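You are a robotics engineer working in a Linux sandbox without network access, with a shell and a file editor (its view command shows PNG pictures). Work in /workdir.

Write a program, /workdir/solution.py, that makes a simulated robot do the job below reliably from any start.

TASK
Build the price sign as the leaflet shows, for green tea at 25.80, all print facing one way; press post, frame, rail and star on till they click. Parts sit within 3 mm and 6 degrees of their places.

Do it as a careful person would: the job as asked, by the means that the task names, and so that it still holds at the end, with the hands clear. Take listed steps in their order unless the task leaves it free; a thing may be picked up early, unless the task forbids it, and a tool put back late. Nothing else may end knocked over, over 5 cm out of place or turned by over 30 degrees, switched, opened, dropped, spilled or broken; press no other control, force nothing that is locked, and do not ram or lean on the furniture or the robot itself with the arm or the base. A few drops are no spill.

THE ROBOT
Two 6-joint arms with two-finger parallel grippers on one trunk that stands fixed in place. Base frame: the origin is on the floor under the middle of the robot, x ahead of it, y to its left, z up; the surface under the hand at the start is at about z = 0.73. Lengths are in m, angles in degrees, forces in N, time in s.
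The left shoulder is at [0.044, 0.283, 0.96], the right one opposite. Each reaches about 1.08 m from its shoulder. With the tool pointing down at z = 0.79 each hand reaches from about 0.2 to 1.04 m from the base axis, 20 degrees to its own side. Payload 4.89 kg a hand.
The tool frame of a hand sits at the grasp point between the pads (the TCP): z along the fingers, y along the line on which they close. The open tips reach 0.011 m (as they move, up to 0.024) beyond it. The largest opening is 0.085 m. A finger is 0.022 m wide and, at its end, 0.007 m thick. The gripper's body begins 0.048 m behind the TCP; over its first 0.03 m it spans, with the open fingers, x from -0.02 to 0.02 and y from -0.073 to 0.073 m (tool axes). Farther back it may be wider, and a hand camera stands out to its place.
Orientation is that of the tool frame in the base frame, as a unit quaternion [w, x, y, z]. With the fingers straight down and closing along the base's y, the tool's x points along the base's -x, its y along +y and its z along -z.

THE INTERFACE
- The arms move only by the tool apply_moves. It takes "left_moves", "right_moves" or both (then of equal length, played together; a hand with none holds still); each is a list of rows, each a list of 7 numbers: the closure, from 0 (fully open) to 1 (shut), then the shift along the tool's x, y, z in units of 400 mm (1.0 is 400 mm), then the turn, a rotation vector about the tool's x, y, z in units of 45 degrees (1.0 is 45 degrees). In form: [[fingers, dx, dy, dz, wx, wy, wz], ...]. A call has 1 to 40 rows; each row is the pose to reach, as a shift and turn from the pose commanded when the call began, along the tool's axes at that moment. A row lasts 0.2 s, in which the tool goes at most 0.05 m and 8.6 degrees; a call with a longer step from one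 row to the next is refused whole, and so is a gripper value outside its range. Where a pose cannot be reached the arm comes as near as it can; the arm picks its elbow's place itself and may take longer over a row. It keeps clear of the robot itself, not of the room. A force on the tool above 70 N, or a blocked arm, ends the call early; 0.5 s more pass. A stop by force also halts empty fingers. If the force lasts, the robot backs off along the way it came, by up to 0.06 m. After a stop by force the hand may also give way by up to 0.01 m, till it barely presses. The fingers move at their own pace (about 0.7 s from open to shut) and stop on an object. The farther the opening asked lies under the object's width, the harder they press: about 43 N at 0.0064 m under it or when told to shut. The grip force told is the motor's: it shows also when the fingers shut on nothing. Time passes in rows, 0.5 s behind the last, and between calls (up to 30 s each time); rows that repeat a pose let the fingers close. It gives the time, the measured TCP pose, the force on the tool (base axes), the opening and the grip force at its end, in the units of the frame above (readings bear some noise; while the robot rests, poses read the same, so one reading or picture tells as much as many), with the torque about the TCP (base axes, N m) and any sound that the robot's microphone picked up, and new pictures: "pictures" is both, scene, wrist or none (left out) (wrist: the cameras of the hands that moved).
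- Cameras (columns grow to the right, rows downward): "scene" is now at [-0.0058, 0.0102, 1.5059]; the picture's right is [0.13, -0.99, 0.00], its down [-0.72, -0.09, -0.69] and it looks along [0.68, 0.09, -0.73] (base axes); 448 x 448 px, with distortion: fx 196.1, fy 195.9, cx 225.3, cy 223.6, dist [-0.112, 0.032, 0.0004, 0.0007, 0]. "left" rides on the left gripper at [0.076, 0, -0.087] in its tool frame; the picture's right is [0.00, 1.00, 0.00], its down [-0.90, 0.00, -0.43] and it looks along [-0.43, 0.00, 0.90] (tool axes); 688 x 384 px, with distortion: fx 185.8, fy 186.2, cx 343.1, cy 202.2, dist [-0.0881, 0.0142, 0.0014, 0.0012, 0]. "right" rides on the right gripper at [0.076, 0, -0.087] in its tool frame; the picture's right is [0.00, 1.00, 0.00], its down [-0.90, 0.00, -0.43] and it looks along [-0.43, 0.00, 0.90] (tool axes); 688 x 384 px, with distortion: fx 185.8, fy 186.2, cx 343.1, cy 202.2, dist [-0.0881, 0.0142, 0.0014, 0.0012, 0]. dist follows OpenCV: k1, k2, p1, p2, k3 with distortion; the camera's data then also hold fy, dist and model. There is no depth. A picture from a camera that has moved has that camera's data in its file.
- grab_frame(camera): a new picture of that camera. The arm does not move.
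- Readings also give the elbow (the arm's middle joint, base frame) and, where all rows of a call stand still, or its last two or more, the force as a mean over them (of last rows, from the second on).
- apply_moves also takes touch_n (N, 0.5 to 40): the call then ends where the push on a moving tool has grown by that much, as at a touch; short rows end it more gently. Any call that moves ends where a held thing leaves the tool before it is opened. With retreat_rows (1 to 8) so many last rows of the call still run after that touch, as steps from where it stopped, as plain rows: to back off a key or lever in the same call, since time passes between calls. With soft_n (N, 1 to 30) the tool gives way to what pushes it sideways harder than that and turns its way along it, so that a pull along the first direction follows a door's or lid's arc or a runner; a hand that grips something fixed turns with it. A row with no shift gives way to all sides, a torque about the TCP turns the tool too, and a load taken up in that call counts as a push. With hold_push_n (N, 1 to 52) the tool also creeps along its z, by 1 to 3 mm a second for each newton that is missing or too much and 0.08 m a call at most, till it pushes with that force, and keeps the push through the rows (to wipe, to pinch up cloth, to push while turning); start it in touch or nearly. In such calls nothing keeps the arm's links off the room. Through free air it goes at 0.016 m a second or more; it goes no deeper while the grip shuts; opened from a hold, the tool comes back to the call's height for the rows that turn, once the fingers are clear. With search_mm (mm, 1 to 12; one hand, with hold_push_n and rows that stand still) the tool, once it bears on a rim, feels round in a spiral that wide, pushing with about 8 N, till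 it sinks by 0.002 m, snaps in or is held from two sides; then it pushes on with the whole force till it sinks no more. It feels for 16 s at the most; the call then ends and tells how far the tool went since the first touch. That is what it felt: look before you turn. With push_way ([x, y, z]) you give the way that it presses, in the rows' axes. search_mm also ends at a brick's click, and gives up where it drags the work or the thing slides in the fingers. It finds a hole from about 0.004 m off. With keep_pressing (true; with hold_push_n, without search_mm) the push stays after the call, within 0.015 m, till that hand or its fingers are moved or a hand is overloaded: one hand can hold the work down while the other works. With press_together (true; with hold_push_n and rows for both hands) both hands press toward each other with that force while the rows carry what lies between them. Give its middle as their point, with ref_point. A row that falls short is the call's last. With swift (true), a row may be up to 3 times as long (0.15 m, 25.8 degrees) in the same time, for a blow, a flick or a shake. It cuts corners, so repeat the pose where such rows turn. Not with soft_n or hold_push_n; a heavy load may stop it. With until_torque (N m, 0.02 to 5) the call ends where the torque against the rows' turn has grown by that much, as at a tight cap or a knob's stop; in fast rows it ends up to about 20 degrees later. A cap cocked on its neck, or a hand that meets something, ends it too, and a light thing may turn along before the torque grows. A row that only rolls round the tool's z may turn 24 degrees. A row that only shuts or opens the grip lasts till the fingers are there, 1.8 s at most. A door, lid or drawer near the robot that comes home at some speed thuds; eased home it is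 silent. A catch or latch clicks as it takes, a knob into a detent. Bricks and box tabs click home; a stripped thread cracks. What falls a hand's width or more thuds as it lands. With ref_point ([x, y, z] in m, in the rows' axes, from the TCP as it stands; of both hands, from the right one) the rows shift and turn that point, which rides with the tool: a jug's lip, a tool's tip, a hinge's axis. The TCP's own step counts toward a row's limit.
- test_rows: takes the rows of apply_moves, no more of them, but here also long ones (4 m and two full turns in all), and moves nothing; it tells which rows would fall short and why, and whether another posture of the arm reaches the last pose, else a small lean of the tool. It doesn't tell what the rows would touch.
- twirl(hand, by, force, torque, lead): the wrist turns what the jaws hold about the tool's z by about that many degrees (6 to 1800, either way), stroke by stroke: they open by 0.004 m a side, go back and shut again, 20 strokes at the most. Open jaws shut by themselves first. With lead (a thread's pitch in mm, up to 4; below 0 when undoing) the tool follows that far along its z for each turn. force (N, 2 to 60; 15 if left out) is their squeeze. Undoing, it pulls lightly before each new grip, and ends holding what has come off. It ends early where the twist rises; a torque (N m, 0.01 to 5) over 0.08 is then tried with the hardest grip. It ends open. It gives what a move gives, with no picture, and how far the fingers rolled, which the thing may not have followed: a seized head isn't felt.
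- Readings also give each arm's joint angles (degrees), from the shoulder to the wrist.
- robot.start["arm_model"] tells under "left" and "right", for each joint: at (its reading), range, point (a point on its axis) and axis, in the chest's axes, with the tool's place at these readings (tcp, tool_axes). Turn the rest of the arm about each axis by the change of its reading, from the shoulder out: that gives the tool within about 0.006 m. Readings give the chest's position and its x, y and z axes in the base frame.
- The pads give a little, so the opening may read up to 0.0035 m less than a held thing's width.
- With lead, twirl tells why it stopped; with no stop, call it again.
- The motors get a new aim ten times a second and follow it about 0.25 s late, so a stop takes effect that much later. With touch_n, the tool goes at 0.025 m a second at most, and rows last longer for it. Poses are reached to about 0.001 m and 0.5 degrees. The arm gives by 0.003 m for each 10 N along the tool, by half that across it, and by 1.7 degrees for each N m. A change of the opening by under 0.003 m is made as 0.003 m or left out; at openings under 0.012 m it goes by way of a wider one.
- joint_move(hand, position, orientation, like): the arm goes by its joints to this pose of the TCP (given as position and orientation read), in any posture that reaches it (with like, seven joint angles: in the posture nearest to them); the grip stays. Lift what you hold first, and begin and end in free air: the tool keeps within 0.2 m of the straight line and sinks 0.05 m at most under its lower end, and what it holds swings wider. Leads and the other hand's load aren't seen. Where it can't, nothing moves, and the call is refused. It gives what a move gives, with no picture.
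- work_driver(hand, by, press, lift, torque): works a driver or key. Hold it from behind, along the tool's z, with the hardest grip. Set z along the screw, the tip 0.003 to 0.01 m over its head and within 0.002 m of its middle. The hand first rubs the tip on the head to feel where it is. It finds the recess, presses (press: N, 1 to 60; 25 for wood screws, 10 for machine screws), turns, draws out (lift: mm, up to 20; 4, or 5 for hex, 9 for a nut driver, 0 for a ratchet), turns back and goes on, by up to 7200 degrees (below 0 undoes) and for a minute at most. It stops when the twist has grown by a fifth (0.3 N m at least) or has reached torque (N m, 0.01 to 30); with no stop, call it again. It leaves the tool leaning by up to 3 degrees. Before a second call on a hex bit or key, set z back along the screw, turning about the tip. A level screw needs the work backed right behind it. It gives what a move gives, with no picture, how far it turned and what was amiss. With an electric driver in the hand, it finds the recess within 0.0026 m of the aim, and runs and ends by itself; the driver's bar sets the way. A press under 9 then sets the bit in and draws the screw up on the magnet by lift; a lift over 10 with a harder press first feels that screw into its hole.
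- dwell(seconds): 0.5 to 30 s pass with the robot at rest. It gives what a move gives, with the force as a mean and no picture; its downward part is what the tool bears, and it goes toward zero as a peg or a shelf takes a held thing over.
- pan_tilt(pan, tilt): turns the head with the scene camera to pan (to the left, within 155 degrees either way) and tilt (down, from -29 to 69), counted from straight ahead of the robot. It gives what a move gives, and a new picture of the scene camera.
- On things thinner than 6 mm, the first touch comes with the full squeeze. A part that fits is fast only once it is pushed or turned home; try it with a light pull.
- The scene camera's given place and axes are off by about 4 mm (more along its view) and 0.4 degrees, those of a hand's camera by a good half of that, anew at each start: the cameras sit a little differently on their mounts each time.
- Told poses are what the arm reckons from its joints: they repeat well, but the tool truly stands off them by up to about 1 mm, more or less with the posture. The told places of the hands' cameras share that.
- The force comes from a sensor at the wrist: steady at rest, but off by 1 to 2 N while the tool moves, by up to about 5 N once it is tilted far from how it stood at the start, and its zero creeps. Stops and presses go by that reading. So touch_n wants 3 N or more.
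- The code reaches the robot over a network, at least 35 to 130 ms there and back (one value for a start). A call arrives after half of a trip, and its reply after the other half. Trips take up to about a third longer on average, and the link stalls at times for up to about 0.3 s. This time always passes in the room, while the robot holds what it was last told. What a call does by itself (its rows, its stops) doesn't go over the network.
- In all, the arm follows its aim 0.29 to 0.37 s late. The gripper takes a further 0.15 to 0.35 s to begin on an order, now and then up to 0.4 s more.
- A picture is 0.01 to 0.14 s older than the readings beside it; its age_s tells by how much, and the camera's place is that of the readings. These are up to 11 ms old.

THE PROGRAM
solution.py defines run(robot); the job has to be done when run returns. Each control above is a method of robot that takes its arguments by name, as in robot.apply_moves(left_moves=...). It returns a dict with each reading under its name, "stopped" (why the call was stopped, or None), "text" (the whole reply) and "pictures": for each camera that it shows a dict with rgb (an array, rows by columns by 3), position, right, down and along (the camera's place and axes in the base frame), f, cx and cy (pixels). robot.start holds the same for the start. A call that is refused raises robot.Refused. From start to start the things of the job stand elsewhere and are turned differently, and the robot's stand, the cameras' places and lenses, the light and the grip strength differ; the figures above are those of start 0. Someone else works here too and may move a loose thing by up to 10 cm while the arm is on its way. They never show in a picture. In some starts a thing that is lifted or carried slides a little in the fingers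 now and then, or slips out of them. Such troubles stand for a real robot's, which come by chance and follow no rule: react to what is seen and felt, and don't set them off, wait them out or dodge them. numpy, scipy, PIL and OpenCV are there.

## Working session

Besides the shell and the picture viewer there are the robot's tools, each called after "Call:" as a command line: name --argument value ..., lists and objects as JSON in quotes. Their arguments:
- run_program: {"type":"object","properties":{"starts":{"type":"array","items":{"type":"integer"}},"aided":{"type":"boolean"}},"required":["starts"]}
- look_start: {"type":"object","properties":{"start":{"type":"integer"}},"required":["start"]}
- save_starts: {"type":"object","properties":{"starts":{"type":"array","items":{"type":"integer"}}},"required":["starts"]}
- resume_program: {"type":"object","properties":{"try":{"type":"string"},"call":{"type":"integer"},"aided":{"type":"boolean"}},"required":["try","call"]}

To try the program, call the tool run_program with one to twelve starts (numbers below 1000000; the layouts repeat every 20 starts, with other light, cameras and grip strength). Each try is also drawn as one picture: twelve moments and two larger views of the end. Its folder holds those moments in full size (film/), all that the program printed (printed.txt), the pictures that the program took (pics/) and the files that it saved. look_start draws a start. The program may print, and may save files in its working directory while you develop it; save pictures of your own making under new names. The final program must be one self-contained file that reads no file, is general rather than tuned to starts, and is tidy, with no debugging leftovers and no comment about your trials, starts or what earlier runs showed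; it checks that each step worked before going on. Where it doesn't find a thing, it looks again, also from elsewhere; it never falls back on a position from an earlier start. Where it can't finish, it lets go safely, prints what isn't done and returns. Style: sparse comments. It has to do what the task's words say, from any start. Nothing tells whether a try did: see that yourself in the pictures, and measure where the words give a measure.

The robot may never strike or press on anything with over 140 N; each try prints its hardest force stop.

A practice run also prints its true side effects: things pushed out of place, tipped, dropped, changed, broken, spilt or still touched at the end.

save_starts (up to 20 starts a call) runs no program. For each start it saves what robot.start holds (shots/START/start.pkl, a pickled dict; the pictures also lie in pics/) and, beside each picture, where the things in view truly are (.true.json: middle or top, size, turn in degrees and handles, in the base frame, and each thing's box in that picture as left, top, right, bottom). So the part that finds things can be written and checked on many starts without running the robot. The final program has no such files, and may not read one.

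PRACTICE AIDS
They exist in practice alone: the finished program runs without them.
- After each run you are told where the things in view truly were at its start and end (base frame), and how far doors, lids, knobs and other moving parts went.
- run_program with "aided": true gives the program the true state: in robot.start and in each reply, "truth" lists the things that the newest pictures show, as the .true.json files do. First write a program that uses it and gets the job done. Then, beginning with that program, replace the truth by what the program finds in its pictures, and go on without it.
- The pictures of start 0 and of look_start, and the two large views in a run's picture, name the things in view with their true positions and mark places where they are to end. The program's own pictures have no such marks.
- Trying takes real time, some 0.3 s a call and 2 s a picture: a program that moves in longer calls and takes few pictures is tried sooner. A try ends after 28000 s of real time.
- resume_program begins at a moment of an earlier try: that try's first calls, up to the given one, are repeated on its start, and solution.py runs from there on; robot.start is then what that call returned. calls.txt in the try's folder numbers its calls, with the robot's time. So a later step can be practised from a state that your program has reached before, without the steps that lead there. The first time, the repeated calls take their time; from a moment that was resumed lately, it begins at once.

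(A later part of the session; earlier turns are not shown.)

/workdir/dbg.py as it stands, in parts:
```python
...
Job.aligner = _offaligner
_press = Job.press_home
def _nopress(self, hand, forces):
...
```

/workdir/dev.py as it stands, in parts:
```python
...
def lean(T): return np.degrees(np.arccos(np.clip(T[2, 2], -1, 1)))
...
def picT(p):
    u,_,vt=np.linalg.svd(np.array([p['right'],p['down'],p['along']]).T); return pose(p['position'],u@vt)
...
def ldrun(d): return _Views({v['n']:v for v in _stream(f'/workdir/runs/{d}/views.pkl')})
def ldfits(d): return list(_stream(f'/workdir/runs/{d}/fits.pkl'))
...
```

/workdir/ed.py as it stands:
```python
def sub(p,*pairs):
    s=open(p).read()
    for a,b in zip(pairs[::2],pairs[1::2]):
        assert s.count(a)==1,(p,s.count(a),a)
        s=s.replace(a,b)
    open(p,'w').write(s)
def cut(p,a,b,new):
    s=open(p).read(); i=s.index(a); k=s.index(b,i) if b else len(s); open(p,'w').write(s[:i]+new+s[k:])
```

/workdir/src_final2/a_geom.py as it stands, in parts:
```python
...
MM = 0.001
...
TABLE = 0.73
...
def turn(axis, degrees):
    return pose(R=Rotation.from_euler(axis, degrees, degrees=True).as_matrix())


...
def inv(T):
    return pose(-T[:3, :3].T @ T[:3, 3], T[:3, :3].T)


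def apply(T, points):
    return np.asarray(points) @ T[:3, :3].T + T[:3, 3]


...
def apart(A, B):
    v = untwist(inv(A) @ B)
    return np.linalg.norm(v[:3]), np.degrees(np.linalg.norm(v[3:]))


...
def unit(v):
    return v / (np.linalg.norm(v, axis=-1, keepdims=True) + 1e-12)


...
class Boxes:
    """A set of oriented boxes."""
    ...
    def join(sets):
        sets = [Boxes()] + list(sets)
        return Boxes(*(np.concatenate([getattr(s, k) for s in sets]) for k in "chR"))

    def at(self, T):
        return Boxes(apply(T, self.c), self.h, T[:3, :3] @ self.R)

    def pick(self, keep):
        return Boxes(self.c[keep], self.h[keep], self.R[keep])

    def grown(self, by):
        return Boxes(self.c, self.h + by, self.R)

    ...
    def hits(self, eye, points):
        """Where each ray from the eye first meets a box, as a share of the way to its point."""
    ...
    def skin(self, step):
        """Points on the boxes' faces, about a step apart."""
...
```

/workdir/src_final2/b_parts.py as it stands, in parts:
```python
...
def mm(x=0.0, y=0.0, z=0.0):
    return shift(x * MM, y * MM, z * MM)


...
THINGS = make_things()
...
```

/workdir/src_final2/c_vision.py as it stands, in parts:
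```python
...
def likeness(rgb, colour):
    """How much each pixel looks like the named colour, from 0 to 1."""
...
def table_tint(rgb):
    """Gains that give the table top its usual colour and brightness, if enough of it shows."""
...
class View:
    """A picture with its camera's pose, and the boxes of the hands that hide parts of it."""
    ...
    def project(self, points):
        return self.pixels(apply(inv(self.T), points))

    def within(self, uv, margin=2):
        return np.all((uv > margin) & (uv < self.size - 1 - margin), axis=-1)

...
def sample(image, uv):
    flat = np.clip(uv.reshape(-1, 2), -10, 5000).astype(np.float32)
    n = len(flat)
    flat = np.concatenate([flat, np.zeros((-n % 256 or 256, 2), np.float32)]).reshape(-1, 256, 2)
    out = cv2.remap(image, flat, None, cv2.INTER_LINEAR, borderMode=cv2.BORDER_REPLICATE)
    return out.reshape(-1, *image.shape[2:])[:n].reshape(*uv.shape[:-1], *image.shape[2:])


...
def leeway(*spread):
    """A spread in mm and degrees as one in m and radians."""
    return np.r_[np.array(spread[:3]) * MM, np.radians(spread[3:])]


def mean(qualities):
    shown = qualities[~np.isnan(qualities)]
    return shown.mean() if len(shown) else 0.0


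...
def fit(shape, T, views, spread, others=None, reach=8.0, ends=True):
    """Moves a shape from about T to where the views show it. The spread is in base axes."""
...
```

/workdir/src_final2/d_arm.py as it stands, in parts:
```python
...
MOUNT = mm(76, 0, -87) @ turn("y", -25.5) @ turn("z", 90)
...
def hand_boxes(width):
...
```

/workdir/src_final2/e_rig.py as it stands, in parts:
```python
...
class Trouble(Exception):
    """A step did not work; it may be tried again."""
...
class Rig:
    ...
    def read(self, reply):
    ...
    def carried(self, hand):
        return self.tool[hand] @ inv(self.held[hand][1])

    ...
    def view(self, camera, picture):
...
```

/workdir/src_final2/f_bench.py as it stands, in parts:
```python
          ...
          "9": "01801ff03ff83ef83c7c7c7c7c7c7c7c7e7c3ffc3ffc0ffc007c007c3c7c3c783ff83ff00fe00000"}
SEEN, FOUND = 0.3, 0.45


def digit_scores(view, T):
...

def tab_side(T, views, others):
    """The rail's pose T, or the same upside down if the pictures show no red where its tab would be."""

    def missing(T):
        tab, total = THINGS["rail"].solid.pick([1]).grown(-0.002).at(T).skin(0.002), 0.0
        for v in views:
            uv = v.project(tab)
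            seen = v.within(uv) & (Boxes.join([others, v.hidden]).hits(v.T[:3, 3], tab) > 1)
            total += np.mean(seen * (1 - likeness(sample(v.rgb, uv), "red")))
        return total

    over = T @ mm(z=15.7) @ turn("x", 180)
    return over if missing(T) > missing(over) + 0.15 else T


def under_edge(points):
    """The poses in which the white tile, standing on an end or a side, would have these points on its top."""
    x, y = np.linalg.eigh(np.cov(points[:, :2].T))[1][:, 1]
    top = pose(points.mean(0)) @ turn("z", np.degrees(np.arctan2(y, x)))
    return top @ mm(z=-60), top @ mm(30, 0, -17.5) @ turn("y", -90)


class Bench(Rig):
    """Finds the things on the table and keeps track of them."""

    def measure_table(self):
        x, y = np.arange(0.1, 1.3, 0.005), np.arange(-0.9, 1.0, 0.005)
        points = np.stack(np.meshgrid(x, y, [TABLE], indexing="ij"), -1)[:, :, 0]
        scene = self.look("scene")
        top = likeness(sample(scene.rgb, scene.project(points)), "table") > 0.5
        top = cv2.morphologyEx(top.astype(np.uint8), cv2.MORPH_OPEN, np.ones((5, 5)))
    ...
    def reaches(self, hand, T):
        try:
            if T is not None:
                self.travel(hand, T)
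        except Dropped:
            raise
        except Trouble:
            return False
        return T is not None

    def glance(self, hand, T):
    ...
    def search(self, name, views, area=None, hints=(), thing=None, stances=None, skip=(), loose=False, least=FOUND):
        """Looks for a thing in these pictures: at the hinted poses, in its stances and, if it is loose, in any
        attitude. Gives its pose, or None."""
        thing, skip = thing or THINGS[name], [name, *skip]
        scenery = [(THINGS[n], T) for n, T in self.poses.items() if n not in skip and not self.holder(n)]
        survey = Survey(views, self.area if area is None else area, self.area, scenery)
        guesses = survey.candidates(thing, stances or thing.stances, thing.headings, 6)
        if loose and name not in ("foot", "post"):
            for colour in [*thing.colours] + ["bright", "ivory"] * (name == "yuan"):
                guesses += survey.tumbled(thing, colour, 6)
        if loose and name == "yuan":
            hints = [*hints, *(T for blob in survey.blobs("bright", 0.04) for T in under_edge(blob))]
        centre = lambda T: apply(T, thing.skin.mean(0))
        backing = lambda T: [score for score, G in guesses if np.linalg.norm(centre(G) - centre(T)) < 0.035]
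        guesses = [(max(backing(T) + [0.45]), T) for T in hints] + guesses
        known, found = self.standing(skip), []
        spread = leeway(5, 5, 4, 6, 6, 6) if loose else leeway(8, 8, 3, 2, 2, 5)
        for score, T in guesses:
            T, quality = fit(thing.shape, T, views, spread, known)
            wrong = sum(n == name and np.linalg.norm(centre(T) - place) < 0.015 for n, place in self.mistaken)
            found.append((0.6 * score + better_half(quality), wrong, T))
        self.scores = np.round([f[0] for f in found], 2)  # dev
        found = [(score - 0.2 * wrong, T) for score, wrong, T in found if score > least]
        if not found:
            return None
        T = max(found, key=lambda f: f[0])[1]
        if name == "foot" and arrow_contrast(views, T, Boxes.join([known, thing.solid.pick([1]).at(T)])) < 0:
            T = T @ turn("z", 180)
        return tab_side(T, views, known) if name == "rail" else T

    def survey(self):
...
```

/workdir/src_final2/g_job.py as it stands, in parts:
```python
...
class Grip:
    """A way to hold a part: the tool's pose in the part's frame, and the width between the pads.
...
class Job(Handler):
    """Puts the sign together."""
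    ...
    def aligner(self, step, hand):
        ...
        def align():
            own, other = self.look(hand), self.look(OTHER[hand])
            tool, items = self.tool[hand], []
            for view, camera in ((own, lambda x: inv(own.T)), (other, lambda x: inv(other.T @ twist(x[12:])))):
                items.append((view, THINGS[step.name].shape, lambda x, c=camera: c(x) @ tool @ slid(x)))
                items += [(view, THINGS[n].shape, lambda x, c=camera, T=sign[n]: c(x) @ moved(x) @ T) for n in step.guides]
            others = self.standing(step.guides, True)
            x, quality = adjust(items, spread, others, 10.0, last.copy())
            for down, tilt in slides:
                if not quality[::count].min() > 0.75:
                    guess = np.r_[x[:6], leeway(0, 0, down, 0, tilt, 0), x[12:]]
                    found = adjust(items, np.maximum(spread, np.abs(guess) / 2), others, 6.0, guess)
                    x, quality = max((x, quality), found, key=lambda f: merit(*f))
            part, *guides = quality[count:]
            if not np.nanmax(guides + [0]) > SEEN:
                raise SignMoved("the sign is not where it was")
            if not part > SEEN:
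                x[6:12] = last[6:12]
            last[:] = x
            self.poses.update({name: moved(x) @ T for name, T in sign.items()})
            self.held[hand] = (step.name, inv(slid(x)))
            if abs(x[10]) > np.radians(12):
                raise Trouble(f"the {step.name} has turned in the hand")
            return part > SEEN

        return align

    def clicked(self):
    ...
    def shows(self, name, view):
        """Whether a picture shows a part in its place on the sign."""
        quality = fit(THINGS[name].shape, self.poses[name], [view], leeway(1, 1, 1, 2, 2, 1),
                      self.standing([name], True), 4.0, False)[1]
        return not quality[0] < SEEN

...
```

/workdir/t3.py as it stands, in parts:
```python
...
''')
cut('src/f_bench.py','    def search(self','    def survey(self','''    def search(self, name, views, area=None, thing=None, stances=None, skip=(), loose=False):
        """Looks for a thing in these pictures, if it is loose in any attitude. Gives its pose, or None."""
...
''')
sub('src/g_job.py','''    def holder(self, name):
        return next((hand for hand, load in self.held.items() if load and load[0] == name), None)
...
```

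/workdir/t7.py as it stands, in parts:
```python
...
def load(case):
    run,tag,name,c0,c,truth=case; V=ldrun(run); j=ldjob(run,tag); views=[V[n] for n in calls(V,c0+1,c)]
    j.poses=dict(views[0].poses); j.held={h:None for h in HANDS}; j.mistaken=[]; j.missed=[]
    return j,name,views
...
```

```bash
cd /workdir && cat > t29.py <<'E'
# ripple across the rail's two broad faces, in all dev views that were fitted to the rail
from dev import *
import re,os
def ripple(T,v,others):
    x,y=np.meshgrid(np.r_[-120:-24:4,28:121:4],np.arange(-10,10.1,1),indexing='ij')
    P=apply(T,np.stack([x,y,np.full(x.shape,15.7)],-1)*MM); eye=v.T[:3,3]
    uv=v.project(P)
    seen=(v.within(uv)&(Boxes.join([others,v.hidden.grown(0.003)]).hits(eye,P.reshape(-1,3))>1).reshape(x.shape)).all(1)
    span=np.linalg.norm(uv[:,0]-uv[:,-1],axis=1); cos=unit(eye-P[:,10])@T[:3,2]
    ok=seen&(cos>0.3)&(span>8)
    if ok.sum()<8: return None
    tone=np.log(sample(v.rgb,uv[ok]).sum(-1)+10)
    prof=np.median(tone-np.median(tone,axis=1,keepdims=True),axis=0)
    return prof,ok.sum(),np.median(span[ok]),np.median(cos[ok])
out=[]
for d in sorted(glob.glob('runs/0[1-3]*/fits.pkl')):
    run=d.split('/')[1]
    if int(run[:3])<16: continue
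    try: F=ldfits(run); V=ldrun(run)
    except Exception as e: continue
    last={}
    for f in F:
        if all(i[1]=='rail' for i in f):
            for n,_,_,C in f: last[n]=C
    for n,C in last.items():
        if n<8 or n not in V: continue
        v=V[n]
        nxt=V[n+1] if n+1 in V else v
        T=v.T@C
        if 'rail' not in nxt.poses or min(apart(T@Fl,nxt.poses['rail'])[0] for Fl in (np.eye(4),mm(z=15.7)@turn('x',180)))>0.003: continue
        others=Boxes.join(THINGS[k].solid.at(P) for k,P in v.poses.items() if k!='rail' and k in THINGS)
        for side,P in (('top',T),('under',T@mm(z=15.7)@turn('x',180))):
            r=ripple(P,v,others)
            if r: out.append((run,n,v.call,side,lean(T),bool(any(h and h[0]=='rail' for h in v.held.values())),*r))
pickle.dump(out,open('/tmp/rip.pkl','wb')); print(len(out))
E
time python3 t29.py; cat > t30.py <<'E'
import pickle,numpy as np
np.set_printoptions(precision=2,suppress=True,linewidth=220)
o=pickle.load(open('/tmp/rip.pkl','rb'))
sc=lambda p:np.ptp(p[2:-2])
a=np.array([sc(r[6]) for r in o if r[3]=='top' and r[4]<2 and not r[5]]); print('upright',len(a),np.percentile(a,[50,90,99,100]))
for r in o:
    if not(r[3]=='top' and r[4]<2 and not r[5]) or sc(r[6])>0.07: print(r[0],r[1],r[2],r[3],'lean %.0f'%r[4],'held' if r[5] else '','n',r[7],'span %.0f cos %.2f'%r[8:10],'score %.2f'%sc(r[6]),(100*r[6][::2]).round().astype(int))
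E
python3 t30.py
```

```text
259
upright 213 [0.02 0.04 0.09 0.11]
016_start1 187 647 top lean 0  n 48 span 23 cos 0.88 score 0.08 [-5 -4 -3 -2 -1  0  1  2  3  4  3]
016_start16 160 571 under lean 90  n 48 span 9 cos 0.53 score 0.80 [ 53  37  29  16   6   0  -7 -22 -41 -44   0]
016_start16 163 583 top lean 39 held n 37 span 20 cos 0.83 score 0.01 [ 4  1  1  0  0  0  0  0  0 -1 -2]
016_start16 164 585 top lean 39 held n 35 span 27 cos 0.79 score 0.02 [ 4  1  1  0  0  0  0  0 -1 -1 -2]
017_start9 172 606 top lean 93  n 42 span 12 cos 0.83 score 0.31 [ 56  19   8   5   2   0  -4  -8 -11 -12   2]
017_start9 173 608 under lean 93  n 36 span 12 cos 0.67 score 0.72 [ 20  24  22  15   7 -10 -33 -47 -47 -34  12]
017_start9 174 610 top lean 93  n 42 span 11 cos 0.49 score 0.25 [55 18  5  2  0 -2 -4 -6 -6 -2  7]
017_start9 177 623 top lean 69 held n 38 span 20 cos 0.82 score 0.01 [ 8  0  0  0  0  0  0  0 -1 -1  1]
017_start9 178 625 top lean 69 held n 36 span 27 cos 0.79 score 0.03 [ 9  1  1  1  0  0  0  0 -1 -2 -4]
019_start22 164 593 top lean 91  n 16 span 12 cos 0.83 score 0.19 [ 1 -6 -9 -6 -1  0  0  1  6 10 38]
019_start22 165 596 top lean 91  n 26 span 9 cos 0.48 score 0.57 [-19 -51 -32 -10  -3   0   4   6   3   1   5]
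019_start22 166 598 top lean 91  n 25 span 10 cos 0.42 score 0.40 [ 12 -22 -26 -17  -7  -2   0   3   8  11  11]
019_start22 169 612 top lean 35 held n 45 span 17 cos 0.87 score 0.32 [  0 -29 -26 -11   0   3   3   1   0   0  12]
019_start22 170 614 top lean 35 held n 45 span 21 cos 0.80 score 0.47 [ -5 -42 -29  -9   0   4   4   2   0   1  14]
019_start35 267 832 top lean 0  n 47 span 24 cos 0.95 score 0.07 [-7 -4 -3 -2 -1  0  1  2  3  3  3]
019_start38 182 662 top lean 0  n 43 span 23 cos 0.96 score 0.07 [ 3  4  3  3  1  0 -1 -2 -3 -3 -5]
022_start53 123 425 top lean 0  n 46 span 24 cos 0.96 score 0.11 [ 8  9  5  3  1  0 -1 -1 -1 -2 -5]
023_start60 190 692 top lean 90  n 20 span 10 cos 0.91 score 0.24 [ 44  11   4   3   0  -3  -6 -10 -13  -5  17]
023_start60 191 695 under lean 90  n 42 span 10 cos 0.49 score 0.54 [ 28  10   3   2   3   1  -3 -12 -30 -44 -10]
023_start60 192 697 under lean 90  n 39 span 10 cos 0.50 score 0.59 [ 20   6   0   3   4   3   0 -11 -34 -54 -12]
023_start60 195 709 top lean 54 held n 38 span 20 cos 0.82 score 0.02 [11  1  1  0  0  0  0  0 -1 -1 -2]
023_start60 196 711 top lean 54 held n 36 span 27 cos 0.79 score 0.02 [ 5  1  1  0  0  0  0  0 -1 -1 -2]
023_start62 140 515 top lean 90  n 29 span 10 cos 0.36 score 0.30 [57 24  7  0 -2 -4 -6 -6 -3  6 19]
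023_start62 141 517 top lean 90  n 30 span 9 cos 0.38 score 0.26 [48 19  4  0 -2 -4 -6 -8 -5  5 17]
023_start62 144 529 top lean 74 held n 42 span 17 cos 0.94 score 0.01 [12  0  0  0  0  0  0  0  0 -1  1]
023_start62 145 531 top lean 74 held n 33 span 21 cos 0.92 score 0.02 [ 4  0  0  0  0  0  0  0 -1 -1 -1]
023_start67 133 470 under lean 90  n 24 span 10 cos 0.33 score 0.39 [ 55  14 -11 -15 -11  -6  -2   0   9  24  40]
023_start67 137 484 top lean 62 held n 43 span 17 cos 0.94 score 0.01 [-1 -1  0  0  0  0  0  0  0 -1  5]
023_start67 138 486 top lean 62 held n 34 span 22 cos 0.92 score 0.01 [-2  0  0  0  0  0  0  0  0  0  4]
023_start69 223 745 top lean 92  n 30 span 9 cos 0.49 score 0.24 [47 16  6  3  0 -3 -5 -7 -7 -4  7]
023_start69 226 757 top lean 63 held n 44 span 16 cos 0.88 score 0.03 [ 6  1  1  1  0  0  0 -1 -1 -2 -4]
023_start69 227 759 top lean 63 held n 43 span 20 cos 0.80 score 0.04 [ 3  2  1  1  0  0  0 -1 -1 -2 -9]
023_start74 192 642 under lean 90  n 39 span 10 cos 0.51 score 0.51 [ 44  21  11   5   0  -1  -5 -17 -31 -18  39]
023_start74 196 656 top lean 73 held n 42 span 17 cos 0.94 score 0.01 [ 7 -1 -1  0  0  0  0  0  0 -1  4]
023_start74 197 658 top lean 73 held n 32 span 21 cos 0.93 score 0.03 [ 3 -1 -2 -1 -1  0  0  1  1  1  5]
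025_start87 150 555 top lean 90  n 13 span 9 cos 0.32 score 0.24 [25 11  0 -5 -9 -9 -7 -3  5 15 24]
025_start87 153 567 top lean 74 held n 42 span 17 cos 0.94 score 0.01 [ 3  0  0  0  0  0  0  0  0  0 -1]
025_start87 154 569 top lean 74 held n 33 span 21 cos 0.93 score 0.03 [ 0 -2 -1 -1  0  0  1  1  1  1  0]
025_start87 159 594 top lean 0  n 37 span 9 cos 0.52 score 0.10 [-16  -6  -2   0   0   0   1   1   1   3   5]
025_start89 141 520 under lean 90  n 48 span 9 cos 0.52 score 0.64 [ 42 -21 -46 -29  -9  -1   0   1   6  18  38]
025_start89 145 534 top lean 59 held n 42 span 17 cos 0.94 score 0.03 [-7 -1 -1 -1  0  0  0  1  1  2  4]
025_start89 146 536 top lean 59 held n 32 span 21 cos 0.93 score 0.03 [-4 -2 -1  0  0  0  0  1  1  1  4]
026_start64 291 996 under lean 127  n 48 span 14 cos 0.72 score 0.55 [ 28  34  17   3   0  -1   0   0  -6 -21 -11]
026_start64 292 998 under lean 127  n 48 span 15 cos 0.90 score 0.89 [  8  10  -1   0   3   4   3 -18 -62 -79 -36]
026_start64 295 1011 top lean 68 held n 47 span 18 cos 0.97 score 0.03 [20  2  0  0  0  0  0 -1 -1 -2  6]
026_start64 296 1013 top lean 68 held n 45 span 24 cos 0.96 score 0.02 [10  1  1  0  0  0  0  0 -1 -2  6]
026_start66 369 1105 top lean 0  n 48 span 16 cos 0.81 score 0.07 [ 7  5  2  1  1  0  0 -2 -2 -2 -6]
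026_start72 239 716 top lean 0  n 48 span 19 cos 0.55 score 0.08 [-8 -4 -3 -2 -1  0  1  2  4  5  4]
026_start72 241 725 top lean 14 held n 29 span 22 cos 0.86 score 0.06 [ 5  2  2  2  1  0 -1 -3 -3 -4 -6]
026_start72 242 727 top lean 14 held n 28 span 30 cos 0.85 score 0.04 [ 5  2  2  1  0  0 -1 -2 -2 -1 -1]
027_start66 283 886 top lean 2  n 40 span 15 cos 0.86 score 0.00 [-1  0  0  0  0  0  0  0  0  0 -6]
027_start66 284 888 top lean 2  n 41 span 14 cos 0.81 score 0.02 [-1  1  1  1  1  0  0  0 -1 -1 -3]
027_start66 285 891 top lean 2  n 45 span 24 cos 0.96 score 0.08 [-6 -4 -4 -3 -1  0  1  2  3  4  3]
027_start72 191 702 top lean 0  n 45 span 24 cos 0.96 score 0.10 [-8 -4 -4 -2 -1  0  2  3  4  5  2]
033_start78 110 404 top lean 0  n 46 span 24 cos 0.95 score 0.08 [ 4  5  3  2  1  0  0 -1 -1 -3 -7]
real	0m28.217s
user	0m19.073s
sys	0m3.881s
```

```bash
cd /workdir && cat > t31.py <<'E'
# ripple on the held rail's upper face in the holder's own camera
from dev import *
np.set_printoptions(precision=2,suppress=True,linewidth=220)
def profile(T,v):
    x,y=np.meshgrid(np.arange(-120,121,4),np.arange(-10,10.1,1),indexing='ij')
    P=apply(T,np.stack([x,y,np.full(x.shape,15.7)],-1)*MM); eye=v.T[:3,3]
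    uv=v.project(P)
    ok=(v.within(uv)&(v.hidden.grown(0.003).hits(eye,P.reshape(-1,3))>1).reshape(x.shape)&(abs(x)>24)).all(1)
    if ok.sum()<5: return None
    tone=np.log(sample(v.rgb,uv[ok]).sum(-1)+10)
    return np.median(tone-np.median(tone,axis=1,keepdims=True),axis=0),ok.sum(),np.median(np.linalg.norm(uv[ok,0]-uv[ok,-1],axis=1))
out=[]
for d in sorted(glob.glob('runs/0[1-3]*/fits.pkl')):
    run=d.split('/')[1]
    if int(run[:3])<16: continue
    try: F=ldfits(run); V=ldrun(run)
    except Exception as e: continue
    first={}
    for f in F:
        if f[0][1]=='rail' and len(f)==4 and f[1][1]=='frame': first.setdefault(f[0][0],f[0][3])
    for n,C in first.items():
        v=V[n]; r=profile(v.T@C,v)
        if r: out.append((run,n,v.call,*r))
# the upside-down rail of 034_start113, at a nominal grip
g=Grip((0,0,4),23).T
for f in '378 382 392 403 413 514 518 528 583 617'.split():
    p=dict(json.load(open(f'runs/034_start113/pics/{f}_left.json')),rgb=cv2.imread(f'runs/034_start113/pics/{f}_left.png')[:,:,::-1].copy())
    T=picT(p); tool=T@inv(MOUNT); v=View(p,T,'left',tool,hand_boxes(0.023).at(tool),table_tint(p['rgb']))
    P=tool@inv(g); best=max((fit(THINGS['rail'].shape,P@mm(z=z),[v],leeway(1,3,4,1,1,1),None,6.,False) for z in (0,-4)),key=lambda f:f[1][0])
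    out.append(('113',f,round(best[1][0],2),*profile(best[0],v)))
pickle.dump(out,open('/tmp/rip2.pkl','wb'))
sc=lambda p:np.ptp(p[2:-2]); sc2=lambda p:np.abs(p[1:-5]-2*p[3:-3]+p[5:-1]).max()
print(len(out),np.percentile([sc(r[3]) for r in out],[50,75,90]))
for r in out:
    if sc(r[3])>0.1 or sc2(r[3])>0.07 or r[0]=='113': print(*r[:3],'n',r[4],'span %.0f'%r[5],'score %.2f %.2f'%(sc(r[3]),sc2(r[3])),(100*r[3]).round().astype(int))
E
time python3 t31.py
```

```text
Traceback (most recent call last):
  File "/workdir/t31.py", line 20, in <module>
    if f[0][1]=='rail' and len(f)==4 and f[1][1]=='frame': first.setdefault(f[0][0],f[0][3])
       ~^^^
IndexError: list index out of range

real	0m8.845s
user	0m4.789s
sys	0m1.721s
```

```bash
cd /workdir && sed -i "s/if f\[0\]\[1\]=='rail' and len(f)==4 and/if len(f)==4 and f[0][1]=='rail' and/" t31.py && time python3 t31.py
```

```text
154 [0.06 0.11 0.19]
016_start1 188 654 n 29 span 41 score 0.11 0.01 [-6 -6 -5 -6 -5 -4 -3 -2 -1 -1  0  1  2  2  3  3  4  4  5  5  5]
016_start1 190 658 n 29 span 41 score 0.12 0.02 [-6 -6 -6 -5 -4 -4 -3 -2 -1  0  0  0  2  2  3  3  3  4  6  6  6]
017_start19 113 402 n 30 span 38 score 0.14 0.02 [  6   6   5   5   5   4   3   2   1   1   0  -1  -2  -3  -4  -5  -7  -8  -9  -9 -11]
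017_start19 115 406 n 30 span 38 score 0.15 0.01 [ 7  7  7  6  6  5  4  2  2  1  0 -1 -2 -3 -4 -5 -6 -7 -8 -9 -9]
017_start19 117 415 n 30 span 39 score 0.14 0.01 [  6   7   6   6   5   4   4   2   2   1   0  -1  -2  -3  -4  -5  -6  -7  -8  -9 -10]
017_start9 162 573 n 29 span 38 score 0.17 0.02 [-11 -10 -10  -9  -8  -7  -5  -4  -2  -1   0   1   2   3   4   5   6   7   7   6   5]
017_start9 164 577 n 27 span 39 score 0.16 0.01 [-13 -11 -10  -9  -8  -6  -5  -4  -2  -1   0   1   2   3   3   5   6   6   6   7   6]
017_start9 166 586 n 28 span 38 score 0.16 0.01 [-12 -10  -9  -8  -7  -6  -5  -4  -2  -1   0   1   2   3   4   5   6   6   7   7   6]
019_start22 171 625 n 30 span 40 score 0.55 0.25 [  6 -25 -13  -3   0   5   7   8   8   8   8   6   5   2  -2  -7 -12 -22 -47 -34 -10]
019_start22 173 629 n 30 span 40 score 0.51 0.21 [  7 -26 -13  -2   1   6   8   9   8   7   6   6   4   0  -2  -7 -12 -20 -43 -32  -8]
019_start22 175 638 n 26 span 45 score 0.46 0.27 [  1 -30 -34  -6   0   8  12  12  12  11   9   7   5   2   0  -5 -12 -17 -33 -57 -12]
019_start22 177 642 n 26 span 45 score 0.48 0.27 [  1 -32 -37  -8   0   7   9  11   9   9   8   6   5   3   0  -6 -13 -18 -32 -52  -9]
019_start30 135 497 n 27 span 38 score 0.10 0.01 [-7 -7 -5 -4 -4 -3 -3 -2 -1  0  0  1  1  2  3  3  4  4  5  5  5]
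021_start46 86 310 n 27 span 39 score 0.10 0.02 [-7 -7 -7 -6 -6 -4 -2 -2 -1  0  0  1  2  2  3  3  4  4  3  4  2]
021_start47 84 301 n 30 span 38 score 0.12 0.01 [ 4  6  5  5  4  4  3  2  1  1  0  0 -2 -2 -3 -4 -4 -5 -6 -7 -8]
021_start47 86 305 n 30 span 38 score 0.12 0.01 [ 5  6  6  5  4  3  2  2  1  0  0 -1 -1 -1 -2 -4 -4 -5 -6 -7 -7]
021_start49 131 478 n 28 span 38 score 0.16 0.01 [-11 -10  -9  -8  -7  -6  -5  -3  -2  -1   0   1   1   2   3   4   5   5   6   7   7]
021_start49 133 482 n 28 span 38 score 0.15 0.01 [-11 -10  -9  -8  -7  -5  -4  -3  -2  -1   0   1   2   3   3   4   4   5   6   7   7]
022_start51 111 408 n 28 span 36 score 0.13 0.01 [ 6  8  7  6  5  4  3  2  2  1  0 -1 -2 -3 -3 -4 -5 -6 -7 -7 -8]
022_start51 113 412 n 28 span 36 score 0.14 0.01 [ 7  9  7  6  5  4  3  2  1  1  0 -1 -2 -2 -3 -4 -5 -6 -7 -7 -8]
022_start52 84 303 n 29 span 37 score 0.16 0.02 [ 9 11  9  9  6  5  4  3  2  0  0 -1 -2 -3 -3 -4 -6 -6 -6 -8 -9]
022_start52 86 307 n 29 span 37 score 0.18 0.02 [10 10  9  8  6  5  4  2  2  1  0 -1 -2 -3 -4 -5 -6 -7 -8 -8 -9]
022_start59 84 302 n 27 span 40 score 0.11 0.02 [ 6  7  4  4  3  2  3  2  1  1  0  0 -1 -2 -3 -4 -4 -5 -6 -6 -7]
022_start59 86 306 n 27 span 40 score 0.11 0.03 [ 6  5  5  4  3  2  2  2  1  1  0 -1 -2 -2 -3 -4 -4 -5 -6 -7 -7]
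024_start69 220 766 n 28 span 40 score 0.19 0.01 [  8   9   8   7   6   5   4   3   2   1   0  -2  -3  -5  -6  -7  -9 -10 -11 -12 -14]
024_start69 222 770 n 29 span 39 score 0.21 0.02 [  9  10   9   8   6   6   5   4   3   1   0  -1  -3  -3  -5  -7  -9 -11 -11 -12 -13]
025_start68 194 702 n 29 span 39 score 0.11 0.01 [-9 -8 -7 -6 -5 -4 -3 -1 -1 -1  0  1  1  2  2  3  3  4  5  5  4]
026_start64 297 1023 n 29 span 38 score 0.13 0.02 [-9 -7 -7 -7 -6 -4 -4 -3 -2 -1  0  1  2  3  4  4  5  6  6  7  8]
026_start64 299 1027 n 29 span 38 score 0.14 0.03 [-9 -8 -8 -8 -6 -5 -4 -3 -2 -1  0  1  2  3  4  4  5  5  6  7  7]
026_start71 210 757 n 28 span 38 score 0.10 0.01 [ 4  6  5  5  4  4  3  2  1  0  0 -1 -2 -2 -3 -3 -4 -4 -5 -5 -6]
026_start71 212 761 n 30 span 38 score 0.10 0.01 [ 4  6  5  5  4  3  3  2  1  1  0 -1 -1 -2 -3 -3 -4 -4 -5 -5 -5]
027_start66 286 898 n 27 span 40 score 0.11 0.01 [-7 -7 -6 -5 -5 -4 -4 -3 -1 -1  0  1  1  2  3  3  3  4  4  5  4]
027_start66 288 902 n 28 span 39 score 0.11 0.01 [-7 -7 -6 -5 -4 -4 -3 -2 -2 -1  0  1  1  2  3  3  3  4  4  5  5]
027_start72 192 709 n 28 span 38 score 0.17 0.01 [-11 -11 -11  -9  -8  -7  -5  -3  -2  -1   0   1   3   3   5   5   6   6   7   8   8]
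027_start72 194 713 n 29 span 38 score 0.18 0.01 [-12 -11 -11  -9  -8  -7  -6  -4  -3  -1   0   1   2   3   4   5   6   6   7   9   8]
033_start76 99 350 n 28 span 36 score 0.10 0.01 [-7 -7 -6 -6 -5 -4 -3 -2 -2 -1  0  1  1  2  2  2  3  4  4  5  5]
033_start76 101 354 n 28 span 36 score 0.11 0.01 [-7 -6 -6 -5 -5 -4 -3 -2 -1 -1  0  1  1  2  2  3  4  4  5  4  5]
033_start76 103 358 n 27 span 36 score 0.11 0.01 [-7 -6 -6 -5 -5 -4 -2 -2 -1 -1  0  0  1  2  2  2  4  4  5  5  5]
033_start79 96 330 n 28 span 38 score 0.10 0.01 [ 4  4  5  3  3  4  3  3  2  1  0  0 -1 -2 -3 -3 -4 -5 -6 -6 -7]
113 378 0.75 n 29 span 38 score 0.36 0.16 [ -1 -44 -30 -18 -14  -8   0   3   6   6   5   6   5   5   4   2  -1  -3 -15 -24  -1]
113 382 0.62 n 30 span 36 score 0.24 0.17 [-48 -28 -19 -15  -8  -2   1   2   3   3   3   3   3   3   2   0  -1  -4 -21 -25   0]
113 392 0.62 n 29 span 37 score 0.31 0.17 [-11 -46 -26 -17 -12  -5   0   3   4   5   4   5   5   4   4   3   0  -2 -14 -21  -2]
113 403 0.65 n 30 span 36 score 0.26 0.17 [-48 -27 -19 -15  -8   0   2   3   3   3   4   3   3   3   2   0  -2  -4 -23 -23   0]
113 413 0.78 n 29 span 38 score 0.35 0.15 [ -6 -44 -28 -17 -13  -6   0   4   5   5   6   6   6   5   4   2   0  -3 -13 -23  -1]
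113 514 0.7 n 28 span 39 score 0.38 0.18 [ -2 -44 -33 -19 -14  -7   0   2   3   4   5   5   5   4   3   2   0  -3 -13 -26  -6]
113 518 0.63 n 27 span 39 score 0.35 0.22 [ -1 -44 -31 -17 -11  -4   0   2   4   4   4   4   3   3   3   1   0  -2 -15 -28  -5]
113 528 0.72 n 27 span 39 score 0.40 0.19 [  0 -48 -34 -20 -15  -7   1   3   5   5   6   5   5   5   4   2   0  -2 -17 -26  -2]
113 583 0.68 n 30 span 36 score 0.27 0.18 [-41 -22 -15 -10  -4   0   1   2   2   3   3   3   3   3   2   0  -2  -4 -24 -25  -1]
113 617 0.66 n 29 span 37 score 0.27 0.14 [-41 -22 -16 -12  -6  -1   1   4   3   4   4   4   4   4   2   0  -3  -7 -23 -25  -1]
real	0m7.219s
user	0m5.817s
sys	0m1.011s
```

```bash
cd /workdir && python3 - <<'E'
import pickle,numpy as np
o=pickle.load(open('/tmp/rip2.pkl','rb'))
sc=lambda p:p[10]-max(p[:6].min(),p[-6:].min())
op=[r for r in o if r[0] in('113','019_start22')]; cl=[r for r in o if r not in op] if 0 else [r for r in o if r[0] not in('113','019_start22')]
print('open',np.round(sorted(sc(r[3]) for r in op),2)); print('closed',len(cl),np.round(sorted(sc(r[3]) for r in cl)[-12:],2))
o=pickle.load(open('/tmp/rip.pkl','rb'))
print('top',np.round(sorted(sc(r[6]) for r in o if r[3]=='top')[-12:],2)); print('under',np.round([sc(r[6]) for r in o if r[3]=='under'],2))
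E
cat ed.py; cat build.sh; sed -n 120,170p dbg.py
```

```text
open [0.25 0.27 0.28 0.28 0.29 0.29 0.29 0.31 0.32 0.32 0.32 0.32 0.43 0.45]
closed 140 [0.01 0.01 0.02 0.02 0.02 0.02 0.03 0.03 0.03 0.03 0.05 0.05]
top [0.04 0.04 0.04 0.04 0.04 0.04 0.04 0.04 0.05 0.06 0.06 0.07]
under [-0.24 -0.29  0.    0.03 -0.11 -0.09 -0.04 -0.09  0.05]
def sub(p,*pairs):
    s=open(p).read()
    for a,b in zip(pairs[::2],pairs[1::2]):
        assert s.count(a)==1,(p,s.count(a),a)
        s=s.replace(a,b)
    open(p,'w').write(s)
def cut(p,a,b,new):
    s=open(p).read(); i=s.index(a); k=s.index(b,i) if b else len(s); open(p,'w').write(s[:i]+new+s[k:])
#!/bin/bash
# build.sh final | build.sh [state.pkl]
cd /workdir
cat src/[a-z]_*.py > solution.py
[ "$1" = final ] && sed -i '/# dev$/d' solution.py && exit
python3 - "$1" >> solution.py <<'P'
import sys,zlib,base64,pickle
f=sys.argv[1]
print('\nRESUME=%r'%(base64.b64encode(zlib.compress(open(f,'rb').read())).decode() if f else ''))
import os
print('FORCE=%r'%os.environ.get('FORCE','').split())
print('DROPS=%r; SEED=%s; GOON=%r'%(os.environ.get('DROPS','').split(),os.environ.get('SEED',0),bool(os.environ.get('DROPS'))))
if f: print('call',pickle.load(open(f,'rb'))[0],file=sys.stderr)
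P
cat dbg.py >> solution.py
    _init(self, _Robot(robot)); _D['job'] = self; _restore(self)
Rig.__init__ = _newinit
# deliberate drops, to practise the recovery
_follow = Rig.follow
def _dropfollow(self, hand, path, **o):
    load = self.held[hand]
    rng = _D.setdefault('rng', np.random.default_rng(int(abs(self.robot.start['left_position'][0]) * 1e4) + SEED))
    if load and load[0] + '?' in DROPS:
        DROPS.remove(load[0] + '?')
        if rng.random() < 0.4: DROPS.append(load[0])
    if load and load[0] in DROPS and len(path) > 7 and not o and not self.held[OTHER[hand]]:
        DROPS.remove(load[0]); k = int(rng.integers(2, len(path) + 1))
        _follow(self, hand, path[:k]); LOG('DELIBERATE DROP', load[0], self.carried(hand)[:3, 3])
        self.held[hand] = None; self.fingers(hand, self.width[hand] + 0.012); self.read(self.robot.dwell(seconds=1.0)); self.held[hand] = load
        self.fingers(hand, 0.0); LOG('still held'); return _follow(self, hand, path[k:])
    return _follow(self, hand, path, **o)
Rig.follow = _dropfollow
_persist = Job.persist
def _goon(self, name, action):
    if name in self.built: return
    if vars(self).pop('first_lost', None): self.find_again(name, 0, self.seats(name))
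    try: _persist(self, name, action)
    except Trouble as e:
        LOG('GAVE UP', name, e); print('gave up', name, e)
        if not (GOON and (name in PRICE or name == 'card')): raise
        self.clear_hands()
Job.persist = _goon
_run = run
def run(robot):
    try: _run(robot)
    except Exception:
        LOG(_tb.format_exc()); print(_tb.format_exc()[-600:])
    _save(_D['job'], 'end')
```

```bash
cd /workdir && python3 - <<'E'
from ed import *
cut('src/f_bench.py','def tab_side(','def under_edge(','''def tab_side(T, views, others):
    """The rail's pose T, or the same upside down if its tab would be in the table or where no red shows."""

    def missing(T):
        tab = THINGS["rail"].solid.pick([1]).grown(-0.002).at(T).skin(0.002)
        total = len(views) * (tab[:, 2].min() < TABLE - 0.004)
        for v in views:
            uv = v.project(tab)
            seen = v.within(uv) & (Boxes.join([others, v.hidden]).hits(v.T[:3, 3], tab) > 1)
            total += np.mean(seen * (1 - likeness(sample(v.rgb, uv), "red")))
        return total

    return T @ RAIL_OVER if missing(T) > missing(T @ RAIL_OVER) + 0.15 else T


def channel_shows(T, view):
    """Whether a picture from right above the rail at T shows two dark walls instead of its plain top."""
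    x, y = np.meshgrid(np.r_[-120:-24:4, 28:121:4], np.arange(-10, 11), indexing="ij")
    points = apply(T, np.stack([x, y, np.full(x.shape, 15.7)], -1) * MM)
    uv = view.project(points)
    free = view.hidden.grown(0.003).hits(view.T[:3, 3], points.reshape(-1, 3)).reshape(x.shape) > 1
    seen = (view.within(uv) & free).all(1)
    if seen.sum() < 5:
        return False
    tone = np.log(sample(view.rgb, uv[seen]).sum(-1) + 10)
    across = np.median(tone - tone[:, [10]], axis=0)
    return max(across[:6].min(), across[-6:].min()) < -0.14


''')
sub('src/f_bench.py','SEEN, FOUND = 0.3, 0.45\n','SEEN, FOUND = 0.3, 0.45\nRAIL_OVER = mm(z=15.7) @ turn("x", 180)\n',
 '        return tab_side(T, views, known) if name == "rail" else T\n','        return T\n')
sub('src/g_job.py','''                raise Trouble(f"the {step.name} has turned in the hand")
''','''                raise Trouble(f"the {step.name} has turned in the hand")
            if step.name == "rail" and part > SEEN and channel_shows(self.carried(hand), own):
                self.held[hand] = ("rail", inv(slid(x) @ RAIL_OVER))
                raise Trouble("the rail is upside down")
''')
s=open('dbg.py').read()
if 'flip:rail' not in s:
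    s=s.replace("_press = Job.press_home","if 'flip:rail' in FORCE: tab_side = lambda T, v, o: T @ RAIL_OVER\n_press = Job.press_home"); open('dbg.py','w').write(s)
E
cat > t32.py <<'E'
from dev import *
import re
s=open('t31.py').read()
res=[]
for d in sorted(glob.glob('runs/0[1-3]*/fits.pkl')):
    run=d.split('/')[1]
    if int(run[:3])<16: continue
    try: F=ldfits(run); V=ldrun(run)
    except Exception as e: continue
    last={}
    for f in F:
        if len(f)==4 and f[0][1]=='rail' and f[1][1]=='frame': last.setdefault(f[0][0],f[0][3])
    res+=[(run,n,bool(channel_shows(V[n].T@C,V[n]))) for n,C in last.items()]
    # close-ups of the rail on the table
    lastr={}
    for f in F:
        if f and all(i[1]=='rail' for i in f) and f[0][0]>8 and len(f)<=2: lastr[tuple(i[0] for i in f)]=f[0][3]
    for ns,C in lastr.items():
        v=V[ns[0]]; T=v.T@C
        if lean(T)<2 and abs(T[2,3]-TABLE)<0.003:
            a,b=(lean(tab_side(P,[V[n] for n in ns],Boxes()))<5 for P in (T,T@RAIL_OVER))
            if not(a and b): print('tab_side wrong',run,ns,a,b)
print(len(res),[r for r in res if r[2]])
E
python3 t32.py; FORCE='flip:rail' ./build.sh runs/033_start76/state_rail.pkl
```

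```text
144 [('019_start22', 171, True), ('019_start22', 173, True), ('019_start22', 175, True), ('019_start22', 177, True)]call 310
```

Call:
resume_program --try "033_start76" --call 310 --aided true

```text
start 76: the program ran to its end; ended at 985 s after 243 calls; force stops 0; side effects: none; picture: runs/035_start76/film.png
truly, at the start (base frame, m): sign foot middle [0.577, 0.039, 0.746], turned -122.0 degrees; figure eight tile middle [0.524, -0.202, 0.768], turned -81.0 degrees; point tile middle [0.541, -0.309, 0.768], turned -81.0 degrees; figure two tile middle [0.55, -0.362, 0.768], turned -81.0 degrees; figure zero tile middle [0.583, -0.214, 0.79], turned -81.0 degrees; white currency tile middle [0.592, -0.272, 0.79], turned -81.0 degrees; figure five tile middle [0.61, -0.386, 0.79], turned -81.0 degrees; green tea card middle [0.591, 0.32, 0.766], turned -89.0 degrees; sign post middle [0.751, -0.233, 0.74], turned 79.0 degrees; sign frame middle [0.681, 0.3, 0.813], turned -97.0 degrees; top rail middle [0.476, 0.33, 0.743], turned -94.0 degrees; orange star middle [0.695, -0.25, 0.772], turned -90.0 degrees; figure nine tile middle [0.601, -0.329, 0.79], turned -81.0 degrees; figure six tile middle [0.558, -0.416, 0.768], turned -81.0 degrees; peach tea card middle [0.541, 0.319, 0.766], turned -89.0 degrees; tile rack middle [0.569, -0.305, 0.752], turned -81.0 degrees
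truly, at the end (base frame, m): sign foot middle [0.451, 0.023, 0.746], turned -180.0 degrees; figure eight tile middle [0.44, 0.039, 0.856], turned -180.0 degrees; point tile middle [0.471, 0.039, 0.856], turned -179.0 degrees; figure two tile middle [0.545, 0.04, 0.856], turned -179.0 degrees; figure zero tile middle [0.397, 0.038, 0.856], turned -179.0 degrees; white currency tile middle [0.356, 0.038, 0.856], turned -179.0 degrees; figure five tile middle [0.502, 0.04, 0.856], turned -179.0 degrees; green tea card middle [0.452, 0.009, 0.918], turned -180.0 degrees; sign post middle [0.451, 0.023, 0.779], turned 0.0 degrees; sign frame middle [0.451, 0.023, 0.874], turned -179.0 degrees; top rail middle [0.451, 0.009, 0.953], turned 1.0 degrees; orange star middle [0.451, 0.009, 0.987], turned -180.0 degrees; figure six tile middle [0.556, -0.416, 0.768], turned -82.0 degrees; peach tea card middle [0.541, 0.319, 0.766], turned -89.0 degrees; figure nine tile middle [0.6, -0.329, 0.79], turned -82.0 degrees; figure three tile middle [0.533, -0.255, 0.768], turned -82.0 degrees
```

```bash
cd /workdir && grep -v "  fit " runs/035_start76/log.txt | grep -v refit | cut -c1-200 | head -80
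```

```text
[310] ===== rail robot t 514.2 real 384
[319] took rail left cost 1.40 open 43 width 23.2 [-0.8 -2.   1.3]
[324] met left 0 tool [ 0.37 -0.13  1.06] z [ 0.55 -0.48 -0.68]
[332] took rail right cost 1.20 open 43 width 23.2 [ 1.2  0.  -0.5]
[335] handed over to right {'left': 0.0319, 'right': 0.0232}
[348] touch rail off goal [ 0.11  0.32 10.16] force [ 0.1 -3.9  1.3] width 23.2 True
[350] TRUTH moved green tea card [0.451, 0.01, 0.92] 180.0 -> [0.451, 0.004, 0.918] 180.0 0
[357] touch rail off goal [-0.49 -0.05  9.76] force [ 0.  -4.4  2.2] width 23.2 True
[358]    reply {'hold_push_n': 10, 'push_way': [0.41446476507213276, 0.0008484437360739667, 0.9100649639761595], 'search_mm': 4} None [] {}
[358] search rail off goal [-1.39  3.15 10.06] force [-4.5 -6.3  8.5] width 23.2 False
[360] TRUTH moved figure eight tile [0.439, 0.04, 0.857] -180.0 -> [0.439, 0.036, 0.856] -180.0 0
[360] TRUTH moved point tile [0.471, 0.04, 0.857] -180.0 -> [0.471, 0.036, 0.856] -180.0 0
[360] TRUTH moved figure two tile [0.544, 0.04, 0.857] -180.0 -> [0.544, 0.036, 0.856] -180.0 0
[360] TRUTH moved figure zero tile [0.397, 0.04, 0.857] -180.0 -> [0.397, 0.036, 0.856] -180.0 0
[360] TRUTH moved white currency tile [0.356, 0.04, 0.857] -180.0 -> [0.356, 0.036, 0.856] -180.0 0
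[360] TRUTH moved figure five tile [0.501, 0.04, 0.857] -180.0 -> [0.501, 0.036, 0.856] -180.0 0
[360] TRUTH moved green tea card [0.45, 0.012, 0.92] -180.0 -> [0.45, 0.005, 0.918] -180.0 0
[367] touch rail off goal [ 0.09 -0.23  9.39] force [ 0.1 -4.   2.4] width 23.2 True
[368] TRUTH moved figure eight tile [0.439, 0.038, 0.857] -180.0 -> [0.439, 0.042, 0.858] -180.0 3
[368] TRUTH moved white currency tile [0.356, 0.038, 0.857] -180.0 -> [0.356, 0.042, 0.858] -180.0 3
[368] TRUTH moved figure five tile [0.501, 0.038, 0.857] -180.0 -> [0.501, 0.042, 0.857] -180.0 3
[368] TRUTH moved green tea card [0.45, 0.01, 0.919] -180.0 -> [0.452, 0.015, 0.921] -180.0 3
[368]    reply {'hold_push_n': 10, 'push_way': [0.4236823942464466, 0.00542546487551639, 0.9057945645324239], 'search_mm': 5} None [] {}
[368] search rail off goal [-2.41  4.67 10.69] force [-5.6 -7.  11.4] width 23.2 False
[369] TROUBLE in insert the rail does not go in
[369] TROUBLE in mount_part the rail does not go in
[369] ===== rail_1 robot t 645.7 real 576
[370] TRUTH moved figure eight tile [0.439, 0.042, 0.858] -180.0 -> [0.439, 0.036, 0.856] -180.0 1
[370] TRUTH moved point tile [0.471, 0.041, 0.858] 180.0 -> [0.471, 0.036, 0.856] -180.0 1
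[370] TRUTH moved figure two tile [0.544, 0.042, 0.857] -180.0 -> [0.545, 0.037, 0.856] -180.0 1
[370] TRUTH moved figure zero tile [0.397, 0.041, 0.858] -180.0 -> [0.397, 0.036, 0.856] -180.0 1
[370] TRUTH moved white currency tile [0.356, 0.042, 0.858] -180.0 -> [0.355, 0.036, 0.856] -180.0 1
[370] TRUTH moved figure five tile [0.501, 0.042, 0.858] -180.0 -> [0.501, 0.037, 0.856] -180.0 1
[370] TRUTH moved green tea card [0.451, 0.015, 0.921] -180.0 -> [0.451, 0.006, 0.918] -180.0 0
[370] TRUTH moved sign frame [0.451, 0.026, 0.876] -180.0 -> [0.451, 0.02, 0.874] -180.0 0
[381] touch rail off goal [ 0.33 -0.46 10.05] force [-1.  -3.5  1.6] width 23.2 True
[383] TRUTH moved green tea card [0.451, 0.011, 0.92] -180.0 -> [0.45, 0.005, 0.918] -180.0 0
[390] touch rail off goal [ 0.84 -0.8   9.86] force [-0.5 -3.8  1.5] width 23.2 True
[391]    reply {'hold_push_n': 10, 'push_way': [0.4533257265252401, 0.009648635528798275, 0.8912927069727407], 'search_mm': 4} None [] {}
[391] search rail off goal [-1.46 -9.1   8.36] force [ 0.9 -0.8  7.4] width 23.2 False
[404] touch rail off goal [ 0.16 -0.35  9.99] force [-1.1 -4.7  2.2] width 23.2 True
[405]    reply {'hold_push_n': 10, 'push_way': [0.4803543032027019, 0.011172424959944988, 0.8770033753157176], 'search_mm': 5} None [] {}
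[405] search rail off goal [-3.54 -0.85  8.89] force [-1.5 -6.7  8.4] width 23.2 False
[406] TROUBLE in insert the rail does not go in
[406] TROUBLE in mount_part the rail does not go in
[406] ===== rail_2 robot t 708.9 real 695
[407] TRUTH moved green tea card [0.451, 0.011, 0.919] 180.0 -> [0.451, 0.006, 0.918] 180.0 0
[418] touch rail off goal [ 0.24  0.06 10.96] force [-0.5 -4.   2. ] width 23.2 True
[420] TRUTH moved green tea card [0.451, 0.012, 0.92] 180.0 -> [0.45, 0.006, 0.918] 180.0 0
[432] TRUTH moved green tea card [0.45, 0.006, 0.918] 180.0 -> [0.45, 0.011, 0.919] 180.0 1
[435] touch rail off goal [ 0.74 -0.76 10.81] force [ 0.1 -3.7  2. ] width 23.2 True
[436]    reply {'hold_push_n': 10, 'push_way': [0.5001704442647255, 0.018935807990787014, 0.8657199095895644], 'search_mm': 4} None [] {}
[436] search rail off goal [  2.84 -10.86   8.81] force [0.2 2.4 7.6] width 23.2 False
[445] touch rail off goal [-0.07 -0.39 10.33] force [ 0.2 -4.5  1.1] width 23.2 True
[446] TRUTH moved figure two tile [0.544, 0.04, 0.857] 180.0 -> [0.545, 0.045, 0.857] -179.0 2
[446] TRUTH moved figure five tile [0.501, 0.04, 0.857] 180.0 -> [0.502, 0.045, 0.857] -179.0 2
[446] TRUTH moved green tea card [0.45, 0.012, 0.919] 180.0 -> [0.451, 0.017, 0.92] -179.0 2
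[446] TRUTH moved sign frame [0.45, 0.024, 0.874] 180.0 -> [0.451, 0.029, 0.875] -179.0 2
[446]    reply {'hold_push_n': 10, 'push_way': [0.5181712075099191, 0.02118915718442048, 0.8550143971451747], 'search_mm': 5} None [] {}
[446] search rail off goal [ 2.63  4.41 11.03] force [-4.4 -6.3  8.9] width 23.2 False
[447] TROUBLE in insert the rail does not go in
[447] TROUBLE in mount_part the rail does not go in
[448] TRUTH moved figure eight tile [0.44, 0.044, 0.857] -179.0 -> [0.44, 0.039, 0.856] -180.0 0
[448] TRUTH moved figure zero tile [0.398, 0.043, 0.857] -179.0 -> [0.397, 0.038, 0.856] -179.0 0
[448] TRUTH moved figure five tile [0.501, 0.045, 0.857] -179.0 -> [0.502, 0.04, 0.856] -179.0 0
[448] TRUTH moved green tea card [0.451, 0.017, 0.921] -179.0 -> [0.452, 0.009, 0.918] -180.0 0
[448] TRUTH moved sign frame [0.451, 0.029, 0.875] -179.0 -> [0.451, 0.023, 0.874] -179.0 0
[451] TRUTH moved top rail [0.379, -0.159, 0.792] 0.0 -> [0.366, -0.16, 0.744] 0.0 177
[452] put away
[462] search rail [0.27 0.46 0.3  0.3  1.32 1.3  0.61 0.6  0.5  0.43 1.45 1.45 1.4  1.35 1.26 1.39] [ 365.6 -157.5  742.5] yaw -0.2 lean 158.7 truth [0.365, -0.16, 0.744] 0.0
[462] found again rail stray [ 365.6 -157.5  742.5] yaw -0.2 lean 158.7 truth [0.365, -0.16, 0.744] 0.0
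[462] ===== rail_3 robot t 814.2 real 863
[472] took rail right cost 0.00 open 43 width 24.4 [-0.5 -0.3 -0.6]
[477] TROUBLE in insert the rail is upside down
[477] TROUBLE in mount_part the rail is upside down
[477] ===== rail_4 robot t 846.3 real 893
[480] met right 0 tool [ 0.64 -0.    1.08] z [ 0.93  0.22 -0.3 ]
[488] took rail left cost 1.16 open 36 width 14.9 [ 0.4 -1.3  0.1]
[491] handed over to left {'left': 0.0149, 'right': 0.0329}
[493] met left 1 tool [0.66 0.05 1.1 ] z [ 0.92 -0.2  -0.34]
```

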